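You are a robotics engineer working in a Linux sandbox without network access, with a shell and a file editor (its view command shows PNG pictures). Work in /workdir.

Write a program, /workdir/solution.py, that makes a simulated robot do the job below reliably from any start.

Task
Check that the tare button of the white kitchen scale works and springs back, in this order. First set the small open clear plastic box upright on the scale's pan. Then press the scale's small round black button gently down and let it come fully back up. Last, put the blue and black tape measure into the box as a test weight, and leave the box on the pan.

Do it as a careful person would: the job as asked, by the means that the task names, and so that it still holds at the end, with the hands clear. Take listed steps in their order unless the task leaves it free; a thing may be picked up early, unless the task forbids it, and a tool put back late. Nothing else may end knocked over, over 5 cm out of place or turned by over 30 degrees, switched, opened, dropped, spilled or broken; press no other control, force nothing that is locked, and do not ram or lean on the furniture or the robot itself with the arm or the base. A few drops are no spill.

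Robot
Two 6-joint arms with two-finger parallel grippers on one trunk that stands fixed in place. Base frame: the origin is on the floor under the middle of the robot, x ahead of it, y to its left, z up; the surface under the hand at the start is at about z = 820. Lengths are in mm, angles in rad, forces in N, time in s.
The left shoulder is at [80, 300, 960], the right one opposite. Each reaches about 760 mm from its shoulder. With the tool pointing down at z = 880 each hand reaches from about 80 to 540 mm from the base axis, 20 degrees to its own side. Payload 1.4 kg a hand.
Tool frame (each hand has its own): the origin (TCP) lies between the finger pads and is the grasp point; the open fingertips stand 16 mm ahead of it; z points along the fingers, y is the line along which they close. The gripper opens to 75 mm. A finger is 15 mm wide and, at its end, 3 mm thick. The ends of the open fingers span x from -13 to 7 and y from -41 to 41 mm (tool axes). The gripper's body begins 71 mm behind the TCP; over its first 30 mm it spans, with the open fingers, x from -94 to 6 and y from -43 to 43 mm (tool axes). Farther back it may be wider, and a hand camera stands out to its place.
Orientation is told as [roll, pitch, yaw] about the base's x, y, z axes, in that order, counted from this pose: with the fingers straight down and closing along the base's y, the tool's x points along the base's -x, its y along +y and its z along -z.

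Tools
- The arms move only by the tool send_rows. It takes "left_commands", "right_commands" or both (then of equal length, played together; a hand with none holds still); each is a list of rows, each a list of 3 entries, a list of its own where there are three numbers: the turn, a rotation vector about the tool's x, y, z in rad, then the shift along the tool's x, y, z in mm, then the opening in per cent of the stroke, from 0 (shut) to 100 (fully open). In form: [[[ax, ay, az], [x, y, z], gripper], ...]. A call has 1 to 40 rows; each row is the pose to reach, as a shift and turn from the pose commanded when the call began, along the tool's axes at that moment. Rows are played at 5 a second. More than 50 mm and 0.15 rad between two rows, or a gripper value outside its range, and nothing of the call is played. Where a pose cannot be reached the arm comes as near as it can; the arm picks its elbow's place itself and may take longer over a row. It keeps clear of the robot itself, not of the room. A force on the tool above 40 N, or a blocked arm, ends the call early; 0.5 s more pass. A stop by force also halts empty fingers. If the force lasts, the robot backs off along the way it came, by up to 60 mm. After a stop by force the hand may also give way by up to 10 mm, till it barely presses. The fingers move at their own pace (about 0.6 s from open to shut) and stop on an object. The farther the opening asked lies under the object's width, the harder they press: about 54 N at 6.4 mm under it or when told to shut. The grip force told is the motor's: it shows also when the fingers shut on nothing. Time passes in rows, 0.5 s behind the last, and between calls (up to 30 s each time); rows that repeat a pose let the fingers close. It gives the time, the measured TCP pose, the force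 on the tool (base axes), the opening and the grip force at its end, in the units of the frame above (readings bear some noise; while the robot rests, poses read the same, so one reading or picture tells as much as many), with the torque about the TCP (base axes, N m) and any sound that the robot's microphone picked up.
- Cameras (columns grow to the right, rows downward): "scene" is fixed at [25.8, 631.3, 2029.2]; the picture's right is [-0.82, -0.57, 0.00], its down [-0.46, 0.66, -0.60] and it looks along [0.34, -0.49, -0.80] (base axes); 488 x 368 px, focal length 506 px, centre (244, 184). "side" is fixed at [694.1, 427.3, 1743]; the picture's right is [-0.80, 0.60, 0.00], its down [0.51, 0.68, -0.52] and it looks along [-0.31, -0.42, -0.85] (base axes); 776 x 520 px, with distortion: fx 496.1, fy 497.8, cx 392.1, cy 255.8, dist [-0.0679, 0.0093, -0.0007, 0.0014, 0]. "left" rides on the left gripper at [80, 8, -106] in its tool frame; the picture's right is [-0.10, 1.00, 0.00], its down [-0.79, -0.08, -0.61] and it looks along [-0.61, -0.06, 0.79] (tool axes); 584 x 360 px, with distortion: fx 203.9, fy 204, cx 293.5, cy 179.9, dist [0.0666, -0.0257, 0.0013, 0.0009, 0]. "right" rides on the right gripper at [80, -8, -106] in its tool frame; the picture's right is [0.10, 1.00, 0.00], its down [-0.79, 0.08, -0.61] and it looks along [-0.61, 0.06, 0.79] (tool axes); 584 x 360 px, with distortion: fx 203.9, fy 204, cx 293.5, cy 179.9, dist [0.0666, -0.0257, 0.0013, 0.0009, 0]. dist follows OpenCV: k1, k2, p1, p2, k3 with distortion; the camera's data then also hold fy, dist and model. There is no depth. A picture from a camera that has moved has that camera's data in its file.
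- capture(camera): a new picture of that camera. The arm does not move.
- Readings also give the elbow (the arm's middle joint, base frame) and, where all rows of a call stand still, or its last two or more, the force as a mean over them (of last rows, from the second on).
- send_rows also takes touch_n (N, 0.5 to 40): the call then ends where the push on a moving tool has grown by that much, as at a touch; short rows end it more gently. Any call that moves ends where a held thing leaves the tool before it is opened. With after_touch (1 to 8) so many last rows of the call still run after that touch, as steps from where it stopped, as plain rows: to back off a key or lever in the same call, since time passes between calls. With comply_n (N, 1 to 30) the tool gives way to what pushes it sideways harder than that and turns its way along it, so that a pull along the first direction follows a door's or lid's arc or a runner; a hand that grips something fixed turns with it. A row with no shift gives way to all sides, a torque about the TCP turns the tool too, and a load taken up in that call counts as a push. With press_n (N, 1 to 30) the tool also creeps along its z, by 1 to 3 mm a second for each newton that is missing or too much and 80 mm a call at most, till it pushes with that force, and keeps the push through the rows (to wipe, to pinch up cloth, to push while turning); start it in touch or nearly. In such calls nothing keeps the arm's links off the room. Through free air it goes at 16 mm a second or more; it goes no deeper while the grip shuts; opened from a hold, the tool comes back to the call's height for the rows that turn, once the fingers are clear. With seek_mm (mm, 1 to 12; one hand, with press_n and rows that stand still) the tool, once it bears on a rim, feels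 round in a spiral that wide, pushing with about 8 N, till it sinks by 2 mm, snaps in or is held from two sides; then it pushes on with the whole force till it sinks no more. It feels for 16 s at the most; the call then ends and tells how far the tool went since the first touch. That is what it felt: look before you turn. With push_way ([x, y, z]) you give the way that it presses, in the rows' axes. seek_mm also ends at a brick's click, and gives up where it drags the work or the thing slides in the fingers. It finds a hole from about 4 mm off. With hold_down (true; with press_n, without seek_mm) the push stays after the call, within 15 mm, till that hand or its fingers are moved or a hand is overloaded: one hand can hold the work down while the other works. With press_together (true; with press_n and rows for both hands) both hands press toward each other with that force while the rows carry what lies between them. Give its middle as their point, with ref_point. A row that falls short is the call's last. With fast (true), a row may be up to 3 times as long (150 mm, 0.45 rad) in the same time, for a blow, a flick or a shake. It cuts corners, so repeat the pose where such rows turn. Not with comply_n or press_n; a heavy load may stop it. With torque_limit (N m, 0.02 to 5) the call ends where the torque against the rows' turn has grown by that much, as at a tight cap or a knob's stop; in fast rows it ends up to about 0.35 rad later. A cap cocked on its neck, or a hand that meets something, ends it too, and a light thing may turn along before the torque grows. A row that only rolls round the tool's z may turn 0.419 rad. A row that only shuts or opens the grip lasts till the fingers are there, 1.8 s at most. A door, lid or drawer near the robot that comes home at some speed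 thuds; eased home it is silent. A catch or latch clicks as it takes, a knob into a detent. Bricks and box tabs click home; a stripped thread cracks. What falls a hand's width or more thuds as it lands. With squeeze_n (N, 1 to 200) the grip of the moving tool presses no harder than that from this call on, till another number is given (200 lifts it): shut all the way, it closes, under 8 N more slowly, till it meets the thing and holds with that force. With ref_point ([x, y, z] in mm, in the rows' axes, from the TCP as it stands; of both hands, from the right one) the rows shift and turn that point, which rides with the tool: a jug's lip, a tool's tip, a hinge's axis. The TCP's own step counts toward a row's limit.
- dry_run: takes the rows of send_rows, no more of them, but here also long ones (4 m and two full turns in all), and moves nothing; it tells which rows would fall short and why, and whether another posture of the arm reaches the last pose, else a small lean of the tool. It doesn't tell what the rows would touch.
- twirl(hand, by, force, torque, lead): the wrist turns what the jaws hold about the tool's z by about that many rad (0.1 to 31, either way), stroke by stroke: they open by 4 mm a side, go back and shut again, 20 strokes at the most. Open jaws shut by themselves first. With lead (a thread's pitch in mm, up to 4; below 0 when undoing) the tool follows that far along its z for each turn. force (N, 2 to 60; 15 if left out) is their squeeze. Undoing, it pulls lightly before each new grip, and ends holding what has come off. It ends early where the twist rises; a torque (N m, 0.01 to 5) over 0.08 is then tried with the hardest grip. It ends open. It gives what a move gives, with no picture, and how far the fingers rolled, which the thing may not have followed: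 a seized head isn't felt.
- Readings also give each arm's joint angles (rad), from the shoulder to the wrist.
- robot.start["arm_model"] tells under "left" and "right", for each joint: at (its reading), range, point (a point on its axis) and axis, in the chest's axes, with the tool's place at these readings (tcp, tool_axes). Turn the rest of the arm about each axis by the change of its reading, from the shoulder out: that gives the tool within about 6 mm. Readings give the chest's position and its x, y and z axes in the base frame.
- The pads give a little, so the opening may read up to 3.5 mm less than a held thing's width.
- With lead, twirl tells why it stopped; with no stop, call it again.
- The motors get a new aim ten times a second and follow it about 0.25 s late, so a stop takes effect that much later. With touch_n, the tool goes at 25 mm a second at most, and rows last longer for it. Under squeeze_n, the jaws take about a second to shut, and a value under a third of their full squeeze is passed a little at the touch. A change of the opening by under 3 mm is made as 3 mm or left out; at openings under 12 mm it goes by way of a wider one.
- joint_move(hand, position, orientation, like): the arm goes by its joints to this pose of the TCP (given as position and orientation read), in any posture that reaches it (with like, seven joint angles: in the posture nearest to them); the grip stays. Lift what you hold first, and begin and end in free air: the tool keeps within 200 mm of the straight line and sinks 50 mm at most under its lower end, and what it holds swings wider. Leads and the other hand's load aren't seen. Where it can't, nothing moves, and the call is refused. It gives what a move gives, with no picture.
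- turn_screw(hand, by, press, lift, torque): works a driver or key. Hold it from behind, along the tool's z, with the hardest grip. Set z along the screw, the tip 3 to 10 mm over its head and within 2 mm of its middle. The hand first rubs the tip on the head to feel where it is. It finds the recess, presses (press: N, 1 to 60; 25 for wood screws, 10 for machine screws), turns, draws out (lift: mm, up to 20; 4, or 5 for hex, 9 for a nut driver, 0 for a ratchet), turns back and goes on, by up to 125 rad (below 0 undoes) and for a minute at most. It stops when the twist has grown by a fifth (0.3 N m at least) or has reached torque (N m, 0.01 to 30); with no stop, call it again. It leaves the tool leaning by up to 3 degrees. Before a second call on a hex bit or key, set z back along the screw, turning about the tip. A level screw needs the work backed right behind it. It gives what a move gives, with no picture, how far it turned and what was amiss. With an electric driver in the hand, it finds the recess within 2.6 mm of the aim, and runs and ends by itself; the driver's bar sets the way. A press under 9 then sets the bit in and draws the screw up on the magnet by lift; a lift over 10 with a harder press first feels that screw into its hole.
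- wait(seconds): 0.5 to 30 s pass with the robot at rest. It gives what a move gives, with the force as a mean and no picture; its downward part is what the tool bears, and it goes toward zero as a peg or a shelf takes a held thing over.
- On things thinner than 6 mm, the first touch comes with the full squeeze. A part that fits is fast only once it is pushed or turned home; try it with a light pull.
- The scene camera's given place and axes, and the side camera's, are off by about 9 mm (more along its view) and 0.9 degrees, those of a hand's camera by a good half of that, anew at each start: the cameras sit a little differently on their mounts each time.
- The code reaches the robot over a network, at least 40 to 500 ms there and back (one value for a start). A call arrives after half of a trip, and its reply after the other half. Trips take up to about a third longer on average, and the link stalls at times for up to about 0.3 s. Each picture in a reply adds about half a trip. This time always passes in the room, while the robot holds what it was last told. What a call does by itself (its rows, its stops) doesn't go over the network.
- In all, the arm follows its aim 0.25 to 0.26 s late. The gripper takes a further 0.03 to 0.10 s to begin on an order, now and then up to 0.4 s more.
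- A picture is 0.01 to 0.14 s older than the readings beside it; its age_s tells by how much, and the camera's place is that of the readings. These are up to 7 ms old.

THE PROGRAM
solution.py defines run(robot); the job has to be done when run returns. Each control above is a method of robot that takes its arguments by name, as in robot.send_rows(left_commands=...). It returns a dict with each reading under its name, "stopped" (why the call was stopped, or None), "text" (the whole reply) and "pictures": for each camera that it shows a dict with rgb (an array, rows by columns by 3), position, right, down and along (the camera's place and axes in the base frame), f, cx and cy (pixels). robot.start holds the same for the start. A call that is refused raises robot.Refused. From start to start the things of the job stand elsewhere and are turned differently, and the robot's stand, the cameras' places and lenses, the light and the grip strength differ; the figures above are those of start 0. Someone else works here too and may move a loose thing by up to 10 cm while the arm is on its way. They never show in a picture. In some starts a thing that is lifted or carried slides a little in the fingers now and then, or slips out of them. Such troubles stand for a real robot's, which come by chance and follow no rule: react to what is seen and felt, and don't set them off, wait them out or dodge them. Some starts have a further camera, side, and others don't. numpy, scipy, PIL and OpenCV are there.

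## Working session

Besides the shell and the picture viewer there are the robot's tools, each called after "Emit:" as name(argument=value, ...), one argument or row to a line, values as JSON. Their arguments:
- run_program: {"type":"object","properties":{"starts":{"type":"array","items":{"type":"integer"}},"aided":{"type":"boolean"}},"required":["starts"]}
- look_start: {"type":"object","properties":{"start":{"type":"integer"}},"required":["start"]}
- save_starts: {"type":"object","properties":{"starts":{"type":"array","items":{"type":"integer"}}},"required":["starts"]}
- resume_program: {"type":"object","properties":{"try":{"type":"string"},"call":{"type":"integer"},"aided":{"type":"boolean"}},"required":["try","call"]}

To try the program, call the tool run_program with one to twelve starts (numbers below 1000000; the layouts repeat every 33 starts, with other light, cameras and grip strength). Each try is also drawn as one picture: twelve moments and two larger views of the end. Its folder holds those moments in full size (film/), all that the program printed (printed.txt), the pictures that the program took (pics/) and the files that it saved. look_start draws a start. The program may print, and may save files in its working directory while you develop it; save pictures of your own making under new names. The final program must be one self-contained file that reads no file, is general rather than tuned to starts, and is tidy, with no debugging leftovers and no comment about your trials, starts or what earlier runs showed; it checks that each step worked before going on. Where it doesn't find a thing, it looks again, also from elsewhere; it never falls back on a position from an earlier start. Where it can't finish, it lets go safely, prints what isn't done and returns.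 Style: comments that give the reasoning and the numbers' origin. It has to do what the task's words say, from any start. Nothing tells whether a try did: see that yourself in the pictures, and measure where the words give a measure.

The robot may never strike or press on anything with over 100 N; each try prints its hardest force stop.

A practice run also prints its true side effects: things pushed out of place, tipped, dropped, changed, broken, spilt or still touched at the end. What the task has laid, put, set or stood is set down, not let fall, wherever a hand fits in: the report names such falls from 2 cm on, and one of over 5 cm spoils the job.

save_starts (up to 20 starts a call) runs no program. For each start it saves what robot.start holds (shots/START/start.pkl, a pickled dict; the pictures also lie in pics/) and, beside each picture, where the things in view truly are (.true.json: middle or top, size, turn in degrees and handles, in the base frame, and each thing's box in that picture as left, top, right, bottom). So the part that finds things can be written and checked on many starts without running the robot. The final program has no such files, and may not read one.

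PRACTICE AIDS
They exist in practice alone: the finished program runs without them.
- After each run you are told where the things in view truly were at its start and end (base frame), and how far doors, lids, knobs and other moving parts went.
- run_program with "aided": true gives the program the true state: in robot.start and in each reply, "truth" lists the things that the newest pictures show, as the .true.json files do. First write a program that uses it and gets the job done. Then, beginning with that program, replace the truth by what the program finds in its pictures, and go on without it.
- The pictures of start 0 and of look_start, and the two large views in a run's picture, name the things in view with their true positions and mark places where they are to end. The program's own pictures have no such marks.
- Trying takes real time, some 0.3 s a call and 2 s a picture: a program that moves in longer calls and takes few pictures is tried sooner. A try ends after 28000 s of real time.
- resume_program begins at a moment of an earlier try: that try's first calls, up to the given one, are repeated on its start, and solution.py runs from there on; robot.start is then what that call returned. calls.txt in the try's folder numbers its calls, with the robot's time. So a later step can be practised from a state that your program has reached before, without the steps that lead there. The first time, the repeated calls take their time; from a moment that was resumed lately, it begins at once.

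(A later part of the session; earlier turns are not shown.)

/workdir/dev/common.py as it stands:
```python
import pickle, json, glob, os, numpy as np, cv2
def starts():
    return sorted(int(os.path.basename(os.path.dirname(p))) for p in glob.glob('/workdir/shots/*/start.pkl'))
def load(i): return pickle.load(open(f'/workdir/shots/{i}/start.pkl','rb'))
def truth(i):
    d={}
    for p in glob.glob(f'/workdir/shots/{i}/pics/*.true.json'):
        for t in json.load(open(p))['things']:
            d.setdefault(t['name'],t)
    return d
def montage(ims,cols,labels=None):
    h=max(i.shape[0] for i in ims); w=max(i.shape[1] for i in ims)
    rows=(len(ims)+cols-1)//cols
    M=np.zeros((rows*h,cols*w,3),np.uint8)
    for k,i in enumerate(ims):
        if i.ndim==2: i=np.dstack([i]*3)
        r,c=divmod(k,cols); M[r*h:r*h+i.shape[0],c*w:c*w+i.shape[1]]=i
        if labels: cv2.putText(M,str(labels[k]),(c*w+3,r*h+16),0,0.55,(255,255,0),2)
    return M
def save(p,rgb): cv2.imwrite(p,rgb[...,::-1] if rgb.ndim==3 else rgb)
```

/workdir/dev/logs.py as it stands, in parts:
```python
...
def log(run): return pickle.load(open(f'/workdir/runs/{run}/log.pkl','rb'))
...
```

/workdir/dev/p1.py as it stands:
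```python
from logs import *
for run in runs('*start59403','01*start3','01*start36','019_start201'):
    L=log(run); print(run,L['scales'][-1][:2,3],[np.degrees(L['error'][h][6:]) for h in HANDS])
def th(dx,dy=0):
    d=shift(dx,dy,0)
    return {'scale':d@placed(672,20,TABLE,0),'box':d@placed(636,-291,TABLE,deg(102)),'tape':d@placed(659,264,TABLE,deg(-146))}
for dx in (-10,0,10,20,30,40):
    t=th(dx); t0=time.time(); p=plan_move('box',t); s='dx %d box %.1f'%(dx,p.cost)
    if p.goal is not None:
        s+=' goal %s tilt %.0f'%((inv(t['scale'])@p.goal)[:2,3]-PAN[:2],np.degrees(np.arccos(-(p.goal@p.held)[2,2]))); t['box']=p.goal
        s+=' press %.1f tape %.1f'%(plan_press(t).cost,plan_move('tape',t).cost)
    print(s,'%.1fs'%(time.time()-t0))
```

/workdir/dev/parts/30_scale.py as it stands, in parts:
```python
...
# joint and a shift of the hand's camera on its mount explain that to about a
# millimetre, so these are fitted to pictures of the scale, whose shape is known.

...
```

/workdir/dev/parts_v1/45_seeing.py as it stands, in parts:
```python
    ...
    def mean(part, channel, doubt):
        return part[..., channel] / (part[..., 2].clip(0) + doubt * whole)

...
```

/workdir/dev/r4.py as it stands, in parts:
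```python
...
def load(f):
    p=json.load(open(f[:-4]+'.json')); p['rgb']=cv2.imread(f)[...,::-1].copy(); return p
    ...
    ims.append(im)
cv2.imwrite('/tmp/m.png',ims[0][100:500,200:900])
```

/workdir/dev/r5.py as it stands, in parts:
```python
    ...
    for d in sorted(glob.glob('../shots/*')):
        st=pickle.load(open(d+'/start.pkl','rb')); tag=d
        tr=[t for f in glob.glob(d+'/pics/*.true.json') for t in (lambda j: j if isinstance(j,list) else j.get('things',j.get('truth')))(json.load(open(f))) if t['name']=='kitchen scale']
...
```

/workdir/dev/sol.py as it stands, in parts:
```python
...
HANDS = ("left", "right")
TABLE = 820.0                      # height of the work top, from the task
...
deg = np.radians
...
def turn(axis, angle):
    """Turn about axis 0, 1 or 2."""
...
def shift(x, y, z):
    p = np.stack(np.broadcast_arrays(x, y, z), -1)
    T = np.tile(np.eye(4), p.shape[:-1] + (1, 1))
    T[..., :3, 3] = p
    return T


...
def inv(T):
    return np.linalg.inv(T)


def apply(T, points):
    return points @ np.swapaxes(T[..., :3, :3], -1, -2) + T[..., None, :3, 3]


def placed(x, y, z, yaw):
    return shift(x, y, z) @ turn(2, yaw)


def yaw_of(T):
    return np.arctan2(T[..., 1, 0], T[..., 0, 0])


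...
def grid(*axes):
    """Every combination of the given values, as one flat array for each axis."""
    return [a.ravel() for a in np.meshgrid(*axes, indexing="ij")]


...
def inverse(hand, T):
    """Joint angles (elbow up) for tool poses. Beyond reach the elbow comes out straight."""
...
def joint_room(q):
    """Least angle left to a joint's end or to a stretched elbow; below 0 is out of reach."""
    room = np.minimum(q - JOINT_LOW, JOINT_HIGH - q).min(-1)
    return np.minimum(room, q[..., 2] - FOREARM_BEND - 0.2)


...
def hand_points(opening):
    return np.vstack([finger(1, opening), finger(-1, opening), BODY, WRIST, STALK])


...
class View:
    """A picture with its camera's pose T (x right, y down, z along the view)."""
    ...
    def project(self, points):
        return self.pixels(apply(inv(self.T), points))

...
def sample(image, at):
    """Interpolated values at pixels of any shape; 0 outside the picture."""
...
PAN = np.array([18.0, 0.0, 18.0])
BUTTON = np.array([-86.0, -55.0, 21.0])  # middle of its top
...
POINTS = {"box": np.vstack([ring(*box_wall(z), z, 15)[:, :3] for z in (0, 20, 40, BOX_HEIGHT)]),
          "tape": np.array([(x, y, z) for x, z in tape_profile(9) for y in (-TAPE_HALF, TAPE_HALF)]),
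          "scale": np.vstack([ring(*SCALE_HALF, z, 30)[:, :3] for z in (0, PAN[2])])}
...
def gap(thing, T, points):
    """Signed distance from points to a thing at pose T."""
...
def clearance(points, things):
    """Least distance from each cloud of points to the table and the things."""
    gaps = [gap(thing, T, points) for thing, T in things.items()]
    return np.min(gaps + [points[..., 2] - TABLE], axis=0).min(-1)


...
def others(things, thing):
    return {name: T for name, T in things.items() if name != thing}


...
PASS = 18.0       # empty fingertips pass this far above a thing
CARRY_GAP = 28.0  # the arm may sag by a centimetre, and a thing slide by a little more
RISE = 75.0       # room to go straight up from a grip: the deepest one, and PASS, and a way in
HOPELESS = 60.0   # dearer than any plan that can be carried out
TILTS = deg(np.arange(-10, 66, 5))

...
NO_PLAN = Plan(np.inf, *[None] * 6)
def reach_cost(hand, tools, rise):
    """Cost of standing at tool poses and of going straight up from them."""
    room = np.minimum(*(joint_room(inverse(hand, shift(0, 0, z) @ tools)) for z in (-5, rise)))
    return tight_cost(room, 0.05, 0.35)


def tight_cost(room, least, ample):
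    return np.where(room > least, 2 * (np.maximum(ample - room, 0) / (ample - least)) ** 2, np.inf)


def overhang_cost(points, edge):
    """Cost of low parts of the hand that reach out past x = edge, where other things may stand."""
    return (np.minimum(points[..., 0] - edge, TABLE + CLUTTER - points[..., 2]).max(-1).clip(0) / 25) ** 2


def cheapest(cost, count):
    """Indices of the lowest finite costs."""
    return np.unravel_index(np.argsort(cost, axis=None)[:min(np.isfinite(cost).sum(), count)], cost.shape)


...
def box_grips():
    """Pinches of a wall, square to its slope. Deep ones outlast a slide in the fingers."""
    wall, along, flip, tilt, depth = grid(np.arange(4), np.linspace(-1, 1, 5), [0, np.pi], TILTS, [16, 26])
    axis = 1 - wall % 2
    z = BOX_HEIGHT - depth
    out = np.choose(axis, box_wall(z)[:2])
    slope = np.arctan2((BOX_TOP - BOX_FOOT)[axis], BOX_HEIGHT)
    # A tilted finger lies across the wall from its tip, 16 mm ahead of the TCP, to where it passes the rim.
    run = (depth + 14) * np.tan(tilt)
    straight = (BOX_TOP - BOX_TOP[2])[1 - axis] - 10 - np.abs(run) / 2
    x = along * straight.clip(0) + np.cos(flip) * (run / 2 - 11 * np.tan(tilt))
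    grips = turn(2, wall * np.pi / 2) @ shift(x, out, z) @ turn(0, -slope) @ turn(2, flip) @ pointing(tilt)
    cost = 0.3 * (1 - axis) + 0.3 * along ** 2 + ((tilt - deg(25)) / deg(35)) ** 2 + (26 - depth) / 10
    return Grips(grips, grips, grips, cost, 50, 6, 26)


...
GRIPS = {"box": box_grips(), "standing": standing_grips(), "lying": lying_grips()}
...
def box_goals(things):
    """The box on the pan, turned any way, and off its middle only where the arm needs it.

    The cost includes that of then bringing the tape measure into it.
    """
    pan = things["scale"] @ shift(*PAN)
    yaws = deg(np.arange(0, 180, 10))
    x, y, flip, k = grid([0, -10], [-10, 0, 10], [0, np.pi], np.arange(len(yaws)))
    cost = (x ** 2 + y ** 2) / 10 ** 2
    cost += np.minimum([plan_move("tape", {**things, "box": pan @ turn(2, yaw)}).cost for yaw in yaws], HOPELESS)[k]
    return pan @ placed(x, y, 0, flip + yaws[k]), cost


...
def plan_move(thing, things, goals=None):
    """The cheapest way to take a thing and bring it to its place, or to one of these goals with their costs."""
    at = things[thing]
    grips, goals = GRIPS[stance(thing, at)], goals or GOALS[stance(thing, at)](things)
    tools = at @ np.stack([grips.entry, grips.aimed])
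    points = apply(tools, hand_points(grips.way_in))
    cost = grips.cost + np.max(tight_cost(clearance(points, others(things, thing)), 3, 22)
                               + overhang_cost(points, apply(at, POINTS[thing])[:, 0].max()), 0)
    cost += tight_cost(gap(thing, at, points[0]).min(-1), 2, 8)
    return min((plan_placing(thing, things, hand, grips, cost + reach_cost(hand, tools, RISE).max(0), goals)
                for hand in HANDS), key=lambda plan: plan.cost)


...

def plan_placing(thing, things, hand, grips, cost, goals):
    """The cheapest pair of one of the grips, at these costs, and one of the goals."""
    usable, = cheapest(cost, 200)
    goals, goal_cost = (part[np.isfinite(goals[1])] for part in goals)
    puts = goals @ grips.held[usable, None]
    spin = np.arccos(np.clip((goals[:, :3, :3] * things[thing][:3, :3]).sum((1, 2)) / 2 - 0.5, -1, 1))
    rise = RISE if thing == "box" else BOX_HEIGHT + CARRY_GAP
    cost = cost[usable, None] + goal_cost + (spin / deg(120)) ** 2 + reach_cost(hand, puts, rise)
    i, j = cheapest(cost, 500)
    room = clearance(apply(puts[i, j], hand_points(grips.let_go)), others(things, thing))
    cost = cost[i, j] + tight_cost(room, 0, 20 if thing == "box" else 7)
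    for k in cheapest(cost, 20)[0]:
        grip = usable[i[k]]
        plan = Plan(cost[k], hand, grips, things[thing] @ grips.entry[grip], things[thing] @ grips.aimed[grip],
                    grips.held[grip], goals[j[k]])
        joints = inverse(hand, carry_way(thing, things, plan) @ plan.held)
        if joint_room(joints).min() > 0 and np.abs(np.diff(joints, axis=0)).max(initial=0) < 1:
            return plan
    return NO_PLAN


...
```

```bash
cd /workdir/dev; export OMP_NUM_THREADS=1; python3 p1.py; python3 - <<'E'
import glob,json,numpy as np
seen={}
for d in sorted(glob.glob('/workdir/shots/*'),key=lambda s:int(s.split('/')[-1])):
    n=int(d.split('/')[-1]); T={}
    for f in glob.glob(d+'/pics/*.true.json'):
        j=json.load(open(f)); j=j if isinstance(j,list) else j.get('things',j.get('truth'))
        for t in j: T[t['name']]=t
    if all(k in T for k in ('kitchen scale','small lidded box','tape measure')):
        seen.setdefault(n%33,[]).append([*T['kitchen scale']['centre'][:2],T['kitchen scale']['yaw'],*T['small lidded box']['centre'][:2],T['small lidded box']['yaw'],*T['tape measure']['centre'][:2],T['tape measure']['yaw']])
np.set_printoptions(precision=0,suppress=True,linewidth=200)
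for k in sorted(seen):
    a=np.array(seen[k]); print(k,len(a),a.mean(0),'ptp',np.ptp(a,axis=0))
import pickle; pickle.dump(seen,open('layouts.pkl','wb'))
E
```

```text
012_start36 [671.7  38.2] [array([-1.6,  0.5, -0.7,  3.6,  1. , -0.2]), array([ 1.1, -0.2,  0.3, -1.8, -1.2,  2.2])]
019_start201 [670.4  41.4] [array([-1.9,  0.3, -0. ,  3.1,  0.9, -0.5]), array([ 1.6, -0.1,  0.2, -1.9, -1.1,  1.5])]
032_start59403 [672.8  42.9] [array([-2. ,  0.1,  0.1,  2.9,  1. ,  0.4]), array([ 1.4,  0.4, -0.5, -1.8, -1.4,  0.6])]
dx -10 box 5.8 goal [0. 0.] tilt 56 press 0.4 tape 2.5 0.7s
dx 0 box 7.1 goal [-10.   0.] tilt 56 press 0.5 tape 2.5 0.6s
dx 10 box 9.5 goal [-10. -10.] tilt 56 press 0.6 tape 3.3 0.6s
dx 20 box inf 0.5s
dx 30 box inf 0.5s
dx 40 box inf 0.4s
0 5 [ 507.   70.  -90.  534. -248. -111.  542.  339.  -75.] ptp [0. 0. 0. 0. 0. 0. 0. 0. 0.]
1 5 [ 500.   26.  -90.  532. -213. -125.  582.  246. -171.] ptp [0. 0. 0. 0. 0. 0. 0. 0. 0.]
2 5 [ 600.  -60.  -90.  596. -310.   50.  580.  119. -135.] ptp [0. 0. 0. 0. 0. 0. 0. 0. 0.]
3 5 [ 672.   20.  -90.  636. -291.  102.  659.  264. -146.] ptp [0. 0. 0. 0. 0. 0. 0. 0. 0.]
4 5 [ 500.   42.  -90.  573. -191.   -2.  562.  198.  -97.] ptp [0. 0. 0. 0. 0. 0. 0. 0. 0.]
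5 5 [ 550.   29.  -90.  591. -204. -134.  480.  195.    3.] ptp [0. 0. 0. 0. 0. 0. 0. 0. 0.]
6 5 [ 567.  -30.  -90.  526. -284.  121.  601.  309.  -70.] ptp [0. 0. 0. 0. 0. 0. 0. 0. 0.]
7 4 [ 500.  -65.  -90.  526. -282.  154.  567.  158.  -32.] ptp [0. 0. 0. 0. 0. 0. 0. 0. 0.]
8 4 [ 550.   75.  -90.  581. -177.   89.  507.  330.   70.] ptp [0. 0. 0. 0. 0. 0. 0. 0. 0.]
9 4 [ 583.   70.  -90.  589. -241.  154.  470.  340. -108.] ptp [0. 0. 0. 0. 0. 0. 0. 0. 0.]
10 5 [ 550.  -64.  -90.  527. -269.   18.  503.  148.  -56.] ptp [0. 0. 0. 0. 0. 0. 0. 0. 0.]
11 5 [ 500.  126.  -90.  444. -190.    5.  628.  270.  -26.] ptp [0. 0. 0. 0. 0. 0. 0. 0. 0.]
12 5 [ 500.   20.  -90.  448. -207.   86.  548.  351.   -3.] ptp [0. 0. 0. 0. 0. 0. 0. 0. 0.]
13 5 [ 550.  -97.  -90.  612. -353.   -2.  495.  182.   95.] ptp [0. 0. 0. 0. 0. 0. 0. 0. 0.]
14 5 [ 550.  -67.  -90.  635. -310.  152.  552.   79.  -88.] ptp [0. 0. 0. 0. 0. 0. 0. 0. 0.]
15 5 [ 500.   82.  -90.  546. -202.   30.  404.  279.  -89.] ptp [0. 0. 0. 0. 0. 0. 0. 0. 0.]
18 5 [ 500.   40.  -90.  546. -209.   23.  470.  278.  103.] ptp [0. 0. 0. 0. 0. 0. 0. 0. 0.]
19 5 [ 550.  -90.  -90.  600. -365.  143.  564.  170.   -8.] ptp [0. 0. 0. 0. 0. 0. 0. 0. 0.]
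20 5 [ 518.  -30.  -90.  535. -270.  108.  485.   99.  180.] ptp [0. 0. 0. 0. 0. 0. 0. 0. 0.]
22 5 [ 550.  -13.  -90.  538. -342.  120.  475.  223.  164.] ptp [0. 0. 0. 0. 0. 0. 0. 0. 0.]
23 5 [ 547.  -30.  -90.  532. -323. -128.  656.  251.  122.] ptp [0. 0. 0. 0. 0. 0. 0. 0. 0.]
24 5 [ 537.   20.  -90.  424. -174.  105.  630.  205.   42.] ptp [0. 0. 0. 0. 0. 0. 0. 0. 0.]
25 5 [ 550.  -25.  -90.  544. -374.   87.  482.  137.  105.] ptp [0. 0. 0. 0. 0. 0. 0. 0. 0.]
26 5 [ 600.   -6.  -90.  563. -213.   55.  501.  151.  175.] ptp [0. 0. 0. 0. 0. 0. 0. 0. 0.]
27 4 [ 587.   20.  -90.  671. -211. -143.  536.  152. -152.] ptp [0. 0. 0. 0. 0. 0. 0. 0. 0.]
29 4 [ 503.   20.  -90.  598. -283.  -79.  524.  242.  114.] ptp [0. 0. 0. 0. 0. 0. 0. 0. 0.]
30 4 [ 600.  -18.  -90.  630. -211. -175.  519.  223.   22.] ptp [0. 0. 0. 0. 0. 0. 0. 0. 0.]
31 4 [ 500.   65.  -90.  613. -160.   91.  419.  303.  101.] ptp [0. 0. 0. 0. 0. 0. 0. 0. 0.]
32 4 [ 600.  -82.  -90.  607. -395. -175.  575.  124.    1.] ptp [0. 0. 0. 0. 0. 0. 0. 0. 0.]
```

```bash
cd /workdir/dev; export OMP_NUM_THREADS=1; cat > p2.py <<'E'
from logs import *
import sol
L=log('032_start59403'); th=L['things']
print({k:(T[:3,3],np.degrees(yaw_of(T))) for k,T in th.items()})
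def why(things):
    thing='box'; at=things[thing]; grips=GRIPS['box']; goals=box_goals(things)
    tools = at @ np.stack([grips.entry, grips.aimed])
    points = apply(tools, hand_points(grips.way_in))
    c0=grips.cost; c1=np.max(tight_cost(clearance(points, others(things, thing)), 3, 22),0); c2=np.max(overhang_cost(points, apply(at, POINTS[thing])[:, 0].max()), 0)
    c3=tight_cost(gap(thing, at, points[0]).min(-1), 2, 8)
    for hand in HANDS:
        c4=reach_cost(hand,tools,RISE).max(0); c=c0+c1+c2+c3+c4
        print(hand,'grips finite',[int(np.isfinite(x).sum()) for x in (c0,c1,c2,c3,c4,c)],'goals',np.isfinite(goals[1]).sum(),'goal cost',np.sort(goals[1])[[0,20,100]])
        u=np.flatnonzero(np.isfinite(c))
        if not len(u): continue
        puts=goals[0]@grips.held[u,None]
        for z in (-5,45,RISE):
            room=joint_room(inverse(hand,shift(0,0,z)@puts)); print('   z',z,'best room %.3f'%room.max(),(room>.05).sum())
        rc=reach_cost(hand,puts,RISE); ok=np.isfinite(rc); print('   pairs',ok.sum(),'ranks',np.unique(np.argsort(np.argsort(c[u]))[np.nonzero(ok)[0]]))
        i,j=np.nonzero(ok)
        if len(i):
            room=clearance(apply(puts[i,j],hand_points(grips.let_go)),others(things,thing)); print('   clear',np.sort(room)[-5:])
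            print('   tilts',np.unique(np.degrees(np.arccos(-puts[i,j][:,2,2])).round()))
why(th)
E
python3 p2.py
```

```text
{'scale': (array([672.8,  42.9, 820. ]), np.float64(1.967583994476331)), 'box': (array([ 645. , -270.5,  820. ]), np.float64(104.93982756595838)), 'tape': (array([651.2, 287.7, 820. ]), np.float64(38.322380686469565))}
left grips finite [1280, 1140, 1280, 1052, 0, 0] goals 216 goal cost [2.5 3.5 6.1]
right grips finite [1280, 1140, 1280, 1052, 139, 85] goals 216 goal cost [2.5 3.5 6.1]
   z -5 best room 0.408 392
   z 45 best room 0.230 70
   z 75.0 best room -0.001 0
   pairs 0 ranks []
```

```bash
cd /workdir/dev; export OMP_NUM_THREADS=1; cat > top.py <<'E'
# top-down mosaics of all layouts from the side/scene start pictures
from logs import *
tiles=[]
for n in [k for k in range(33) if k not in (16,28)]:
    d=f'../shots/{n}'
    if not os.path.exists(d): print('no',n); continue
    st=pickle.load(open(d+'/start.pkl','rb')); X,Y=np.meshgrid(np.arange(950,250,-3.),np.arange(700,-700,-3.),indexing='ij')
    v=View('scene',st['pictures']['scene']); im=sample(v.rgb,v.project(np.dstack([X,Y,0*X+TABLE]))).copy()
    for x in (400,600,800): cv2.line(im,(0,(950-x)//3),(10,(950-x)//3),(255,0,0),1)
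    cv2.putText(im,str(n),(3,14),0,.5,(255,255,0),1); tiles.append(im)
while len(tiles)%4: tiles.append(tiles[0]*0)
cv2.imwrite('/tmp/m.png',np.vstack([np.hstack(tiles[i:i+4]) for i in range(0,len(tiles),4)])[...,::-1])
E
python3 top.py
```

```text
(no output)
```

View /tmp/m.png

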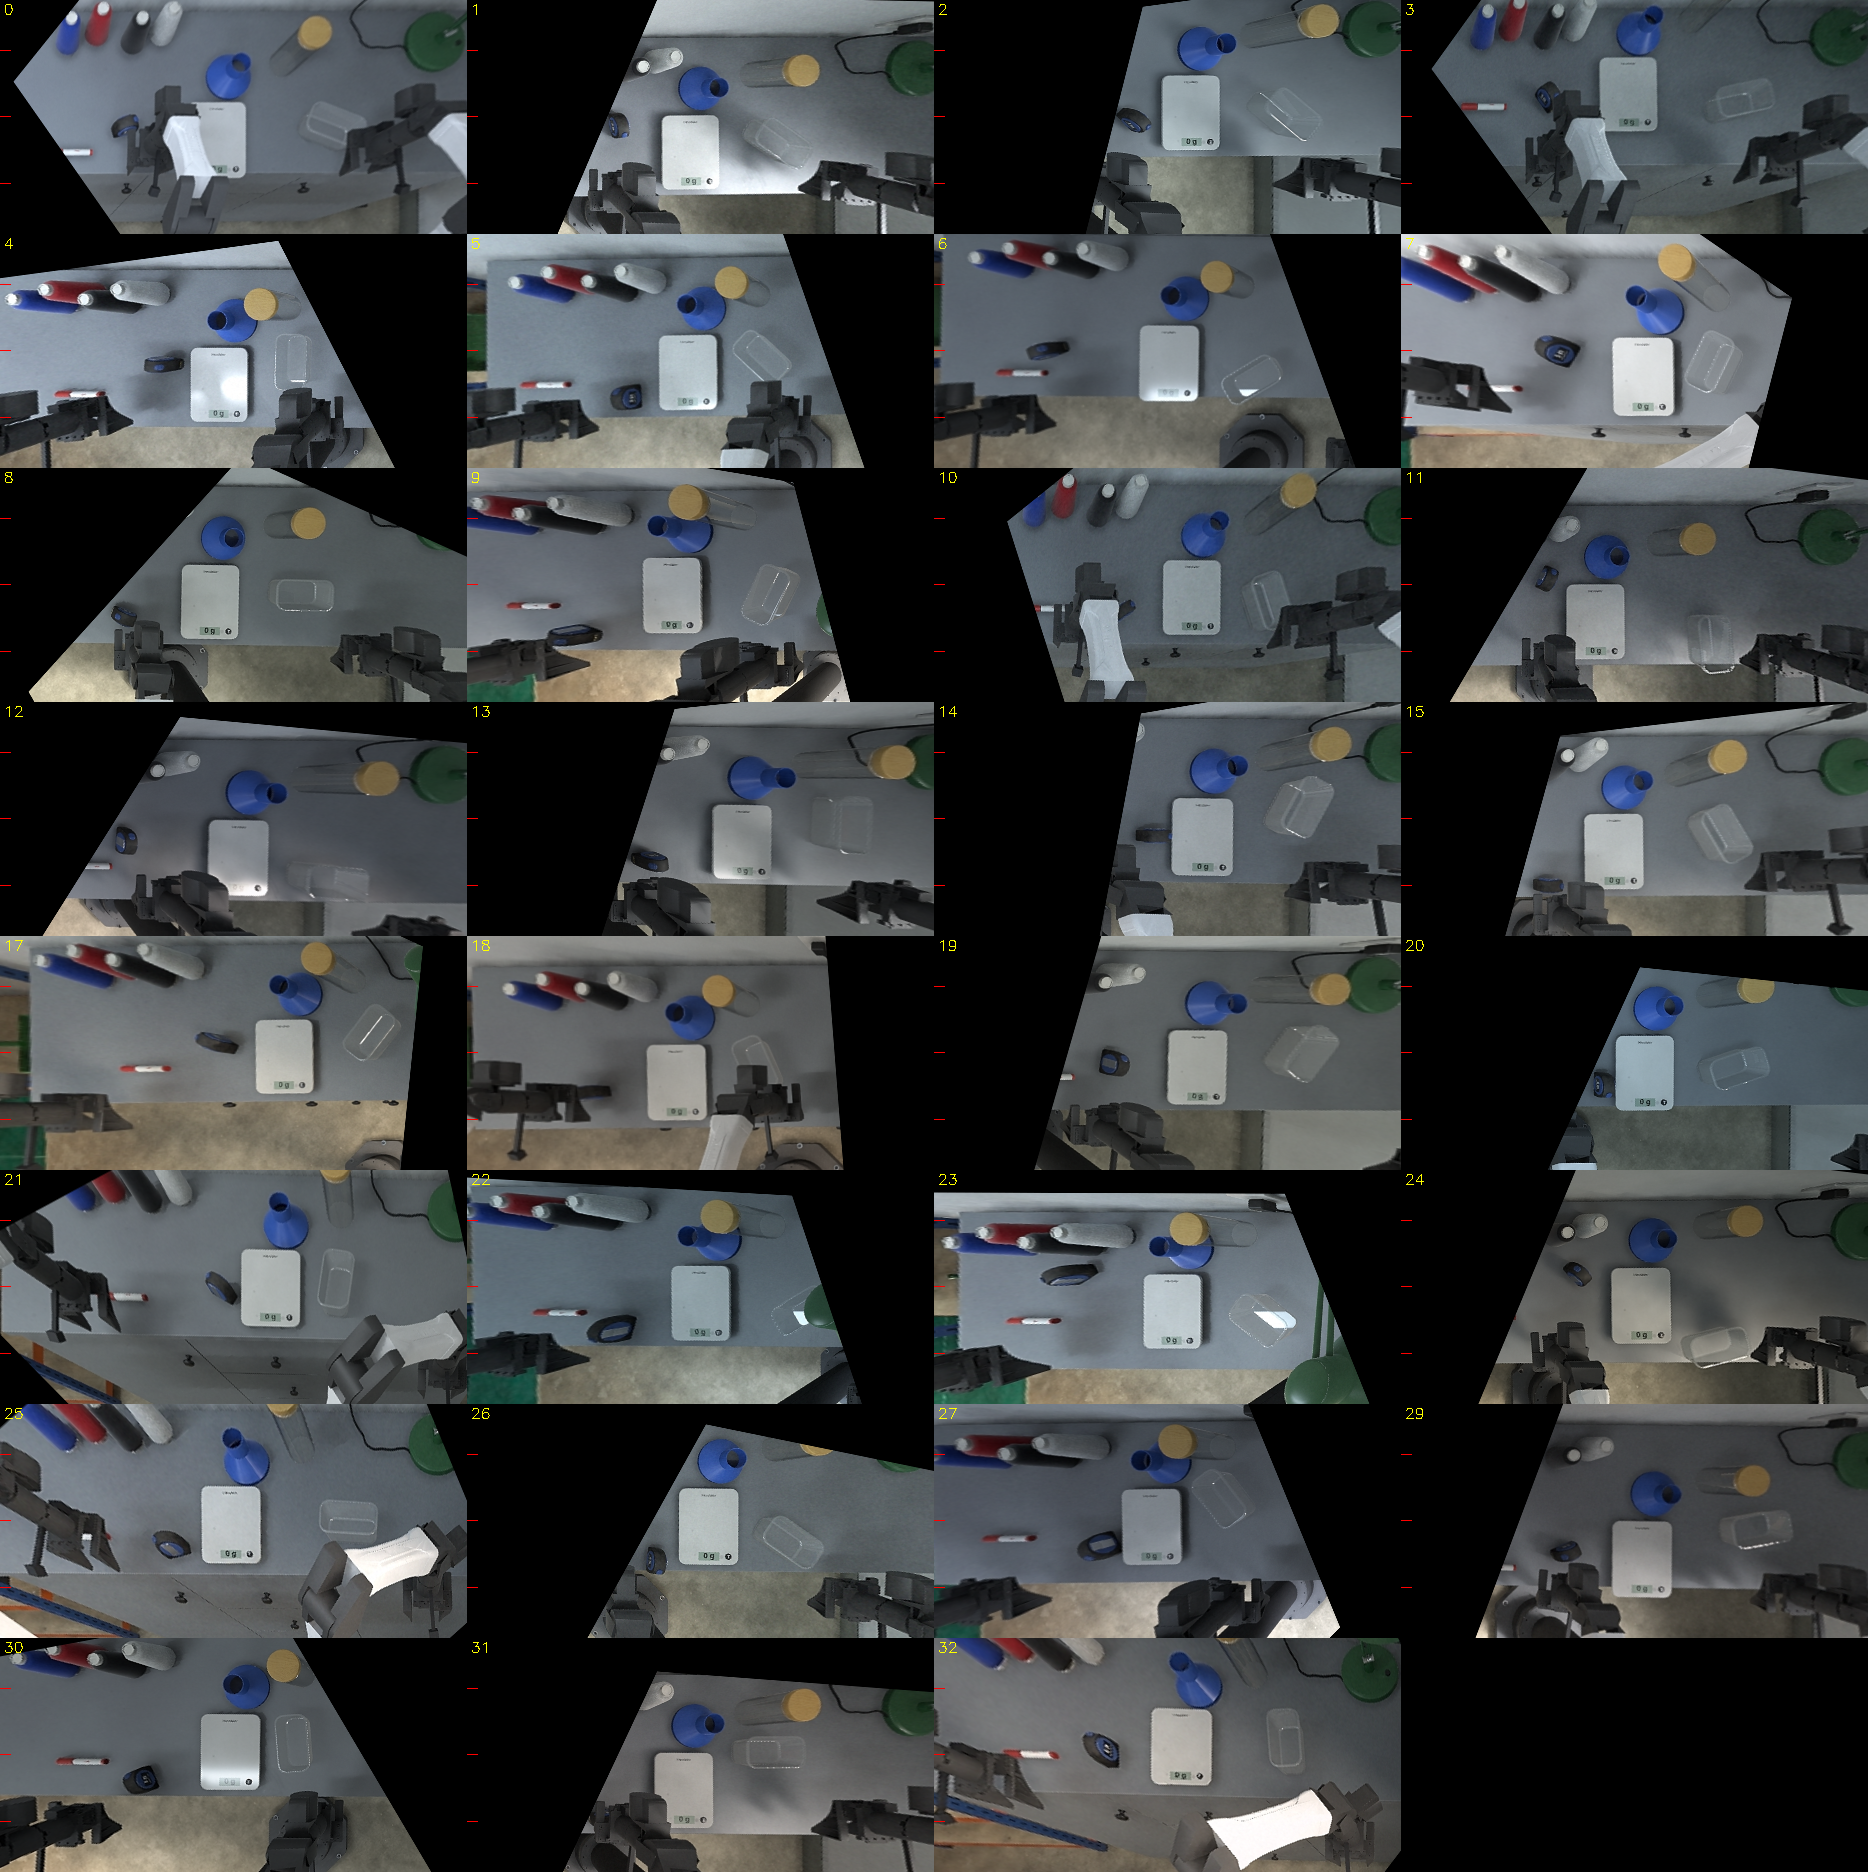

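```bash
cd /workdir/dev; export OMP_NUM_THREADS=1; cat > p3.py <<'E'
from logs import *
base=open('sol.py').read()
def variant(*subs):
    s=base
    for a,b in subs:
        assert a in s,a
        s=s.replace(a,b)
    G={}; exec(s,G); return G
R60=('rise = RISE if thing == "box" else','rise = 60 if thing == "box" else')
R50=('rise = RISE if thing == "box" else','rise = 45 if thing == "box" else')
OFF=('grid([0, -10], [-10, 0, 10], [0, np.pi], np.arange(len(yaws)))','grid([0, -8, -16], [-8, 0, 8], [0, np.pi], np.arange(len(yaws)))')
T70=('np.arange(-10, 66, 5)','np.arange(-10, 76, 5)')
DEP=('TILTS, [16, 26])','TILTS, [10, 16, 26])')
def th(dx,yaw):
    d=shift(dx,22,0)
    return {'scale':d@placed(672,20,TABLE,0),'box':d@placed(636,-291,TABLE,deg(yaw)),'tape':d@placed(659,264,TABLE,deg(-146))}
for name,subs in [('now',()),('r60',(R60,)),('r45',(R50,)),('off',(OFF,)),('t75',(T70,)),('dep',(DEP,)),('r60+off',(R60,OFF)),('r45+off',(R50,OFF))]:
    G=variant(*subs); out=[]
    for yaw in (102,20,60,150):
        last=None
        for dx in range(-30,80,10):
            p=G['plan_move']('box',th(dx,yaw))
            if p.cost==np.inf: break
            last=(dx,round(p.cost,1),int(np.degrees(np.arccos(-(p.goal@p.held)[2,2]))))
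        out.append(last)
    print(name,out,flush=True)
E
python3 p3.py
```

```text
now [(-10, np.float64(6.9), 55), (0, np.float64(8.7), 55), (10, np.float64(66.5), 60), (10, np.float64(10.3), 60)]
r60 [(0, np.float64(7.9), 55), (20, np.float64(11.4), 60), (20, np.float64(67.4), 60), (20, np.float64(11.4), 60)]
r45 [(10, np.float64(9.5), 55), (20, np.float64(10.6), 60), (20, np.float64(66.5), 60), (20, np.float64(10.7), 60)]
off [(0, np.float64(9.3), 55), (0, np.float64(8.7), 55), (20, np.float64(68.7), 60), (20, np.float64(12.8), 60)]
t75 [(-10, np.float64(6.9), 55), (0, np.float64(8.7), 55), (10, np.float64(66.5), 60), (10, np.float64(10.3), 60)]
dep [(20, np.float64(11.0), 60), (-20, np.float64(7.0), 50), (20, np.float64(66.0), 60), (-10, np.float64(66.4), 55)]
r60+off [(10, np.float64(67.4), 55), (20, np.float64(11.7), 60), (20, np.float64(67.4), 60), (20, np.float64(11.8), 60)]
r45+off [(10, np.float64(9.4), 55), (30, np.float64(12.9), 60), (30, np.float64(68.7), 60), (30, np.float64(12.9), 60)]
```

```bash
cd /workdir/dev; export OMP_NUM_THREADS=1; cp sol.py sol_old.py; cp -r parts parts_v5; python3 - <<'E'
p='parts/50_plans.py'; s=open(p).read()
def rep(a,b):
    global s
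    assert a in s,a
    s=s.replace(a,b)
rep('''RISE = 75.0       # room to go straight up from a grip: the deepest one, and PASS, and a way in
''','''CLEAR = 60.0      # the way up from the deepest grip until the fingertips pass over the thing
RISE = 75.0       # that, and some room to come in
''')
rep('''    x, y, flip, k = grid([0, -10], [-10, 0, 10], [0, np.pi], np.arange(len(yaws)))
    cost = (x ** 2 + y ** 2) / 10 ** 2
    cost += np.minimum([plan_move("tape", {**things, "box": pan @ turn(2, yaw)}).cost for yaw in yaws], HOPELESS)[k]
    return pan @ placed(x, y, 0, flip + yaws[k]), cost
''','''    x, y, flip, k = grid([0, -10, -20, -30], [-10, 0, 10], [0, np.pi], np.arange(len(yaws)))
    goals = placed(x, y, 0, flip + yaws[k])
    cost = (x ** 2 + y ** 2) / 10 ** 2 + tight_cost(gap("box", goals, (BUTTON - PAN)[None])[:, 0], 16, 32)
    cost += np.minimum([plan_move("tape", {**things, "box": pan @ turn(2, yaw)}).cost for yaw in yaws], HOPELESS)[k]
    return pan @ goals, cost
''')
rep('''    return min((plan_placing(thing, things, hand, grips, cost + reach_cost(hand, tools, RISE).max(0), goals)
                for hand in HANDS), key=lambda plan: plan.cost)
''','''    best = NO_PLAN
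    for hand in HANDS:
        taking = cost + reach_cost(hand, tools, RISE).max(0)
        order, = cheapest(taking, len(taking))
        for first in range(0, len(order), 100):  # a hundred grips at a time, while they can still beat the best plan
            if taking[order[first]] + goals[1].min() < best.cost:
                plan = plan_placing(thing, things, hand, grips, taking, order[first:first + 100], goals)
                best = plan if plan.cost < best.cost else best
    return best
''')
rep('''def plan_placing(thing, things, hand, grips, cost, goals):
    """The cheapest pair of one of the grips, at these costs, and one of the goals."""
    usable, = cheapest(cost, 200)
''','''def plan_placing(thing, things, hand, grips, cost, usable, goals):
    """The cheapest pair of one of the usable grips, at these costs, and one of the goals."""
''')
rep('rise = RISE if thing == "box" else','rise = CLEAR if thing == "box" else')
open(p,'w').write(s)
E
./build.sh none; cat > p4.py <<'E'
from logs import *
def load(f):
    G={}; exec(open(f).read(),G); return G
A,B=load('sol_old.py'),load('sol.py')
seen=pickle.load(open('layouts.pkl','rb'))
def things(a): return {'scale':placed(a[0],a[1],TABLE,0),'box':placed(a[3],a[4],TABLE,deg(a[5])),'tape':placed(a[6],a[7],TABLE,deg(a[8]))}
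def d(G,t):
    t=dict(t); t0=time.time(); p=G['plan_move']('box',t)
    if p.goal is None: return 'none'
    s='%.2f %s off %s tilt %.0f'%(p.cost,p.hand[0],((inv(t['scale'])@p.goal)[:2,3]-PAN[:2]).round()+0,np.degrees(np.arccos(-(p.goal@p.held)[2,2]))); t['box']=p.goal
    return s+' press %.1f tape %.2f %.1fs'%(G['plan_press'](t).cost,G['plan_move']('tape',t).cost,time.time()-t0)
if __name__=='__main__':
    for k in sorted(seen):
        t=things(seen[k][0]); print(k,d(A,t),'|',d(B,t),flush=True)
    for dx in range(-10,70,10):
        t={k:shift(dx,22,0)@T for k,T in things(seen[3][0]).items()}; print('dx',dx,d(A,t),'|',d(B,t),flush=True)
E
python3 p4.py
```

```text
0 2.67 r off [0. 0.] tilt 46 press 0.0 tape 1.96 1.3s | 2.59 r off [0. 0.] tilt 41 press 0.0 tape 1.96 0.9s
1 1.39 r off [0. 0.] tilt 41 press 0.4 tape 0.69 0.9s | 1.34 r off [0. 0.] tilt 41 press 0.4 tape 0.69 0.9s
2 3.04 r off [0. 0.] tilt 41 press 0.4 tape 2.48 0.9s | 3.04 r off [0. 0.] tilt 41 press 0.4 tape 2.48 0.9s
3 7.10 r off [-10.   0.] tilt 56 press 0.5 tape 2.55 0.6s | 6.56 r off [-10.   0.] tilt 56 press 0.5 tape 2.55 0.7s
4 4.07 r off [0. 0.] tilt 36 press 0.0 tape 3.49 1.0s | 4.05 r off [0. 0.] tilt 36 press 0.0 tape 3.49 0.9s
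5 1.71 r off [0. 0.] tilt 46 press 0.1 tape 0.63 1.5s | 1.71 r off [0. 0.] tilt 46 press 0.1 tape 0.63 1.0s
6 2.72 r off [0. 0.] tilt 41 press 0.0 tape 2.09 0.9s | 2.69 r off [0. 0.] tilt 36 press 0.0 tape 2.09 0.9s
7 1.23 r off [0. 0.] tilt 26 press 0.0 tape 0.75 0.9s | 1.23 r off [0. 0.] tilt 26 press 0.0 tape 0.75 0.9s
8 3.67 r off [0. 0.] tilt 41 press 0.1 tape 2.26 1.2s | 3.47 r off [0. 0.] tilt 46 press 0.4 tape 2.27 0.9s
9 3.38 r off [0. 0.] tilt 46 press 0.4 tape 2.30 1.2s | 3.27 r off [0. 0.] tilt 46 press 0.4 tape 2.28 0.9s
10 2.40 r off [0. 0.] tilt 31 press 0.0 tape 1.76 1.2s | 2.40 r off [0. 0.] tilt 31 press 0.0 tape 1.76 0.9s
11 1.35 r off [0. 0.] tilt 46 press 0.5 tape 0.70 0.8s | 1.31 r off [0. 0.] tilt 46 press 0.4 tape 0.66 0.9s
12 1.54 r off [0. 0.] tilt 31 press 0.0 tape 1.05 1.1s | 1.46 r off [0. 0.] tilt 36 press 0.0 tape 0.91 0.8s
13 3.90 r off [0. 0.] tilt 36 press 0.0 tape 3.29 1.4s | 3.90 r off [0. 0.] tilt 36 press 0.0 tape 3.29 1.3s
14 3.90 r off [0. 0.] tilt 31 press 0.0 tape 3.42 0.9s | 3.90 r off [0. 0.] tilt 31 press 0.0 tape 3.42 0.9s
15 3.74 r off [0. 0.] tilt 36 press 0.1 tape 3.04 1.5s | 3.69 r off [0. 0.] tilt 41 press 0.0 tape 2.92 1.0s
18 2.85 r off [0. 0.] tilt 36 press 0.0 tape 2.14 1.3s | 2.84 r off [0. 0.] tilt 36 press 0.0 tape 2.14 0.9s
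19 1.91 r off [0. 0.] tilt 26 press 0.0 tape 1.43 1.0s | 1.91 r off [0. 0.] tilt 26 press 0.0 tape 1.43 0.9s
20 1.78 r off [0. 0.] tilt 26 press 0.2 tape 1.04 1.2s | 1.78 r off [0. 0.] tilt 26 press 0.2 tape 1.04 1.0s
22 1.46 r off [0. 0.] tilt 36 press 0.2 tape 0.84 1.2s | 1.42 r off [0. 0.] tilt 36 press 0.0 tape 0.85 0.8s
23 3.02 r off [0. 0.] tilt 41 press 0.0 tape 1.75 0.6s | 3.00 r off [0. 0.] tilt 36 press 0.0 tape 2.27 0.7s
24 2.54 l off [0. 0.] tilt 46 press 0.1 tape 1.60 0.7s | 2.53 l off [0. 0.] tilt 41 press 0.1 tape 1.60 0.7s
25 2.89 r off [0. 0.] tilt 41 press 0.0 tape 2.10 1.3s | 2.85 r off [0. 0.] tilt 36 press 0.0 tape 2.10 0.9s
26 2.86 r off [0. 0.] tilt 46 press 0.3 tape 1.40 1.3s | 2.86 r off [0. 0.] tilt 46 press 0.3 tape 1.40 1.0s
27 2.15 r off [0. 0.] tilt 46 press 0.4 tape 1.43 1.0s | 2.12 r off [0. 0.] tilt 46 press 0.4 tape 1.45 1.0s
29 2.46 r off [0. 0.] tilt 41 press 0.0 tape 1.75 1.1s | 2.38 r off [0. 0.] tilt 36 press 0.0 tape 1.75 0.8s
30 2.29 r off [0. 0.] tilt 46 press 0.2 tape 1.52 1.2s | 2.22 r off [0. 0.] tilt 46 press 0.2 tape 1.52 0.8s
31 2.71 r off [0. 0.] tilt 41 press 0.0 tape 2.04 1.2s | 2.71 r off [0. 0.] tilt 41 press 0.0 tape 2.04 0.8s
32 2.90 r off [0. 0.] tilt 41 press 0.2 tape 2.29 0.9s | 2.90 r off [0. 0.] tilt 41 press 0.2 tape 2.29 0.9s
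dx -10 6.85 r off [-10.   0.] tilt 56 press 0.5 tape 1.97 0.7s | 6.09 r off [-10.   0.] tilt 56 press 0.5 tape 1.97 0.7s
dx 0 none | 7.90 r off [-10. -10.] tilt 56 press 0.6 tape 2.55 0.6s
dx 10 none | 11.25 r off [-20. -10.] tilt 56 press 1.1 tape 2.44 0.6s
dx 20 none | 16.63 r off [-30. -10.] tilt 56 press 1.0 tape 2.55 0.6s
dx 30 none | none
dx 40 none | none
dx 50 none | none
dx 60 none | none
```

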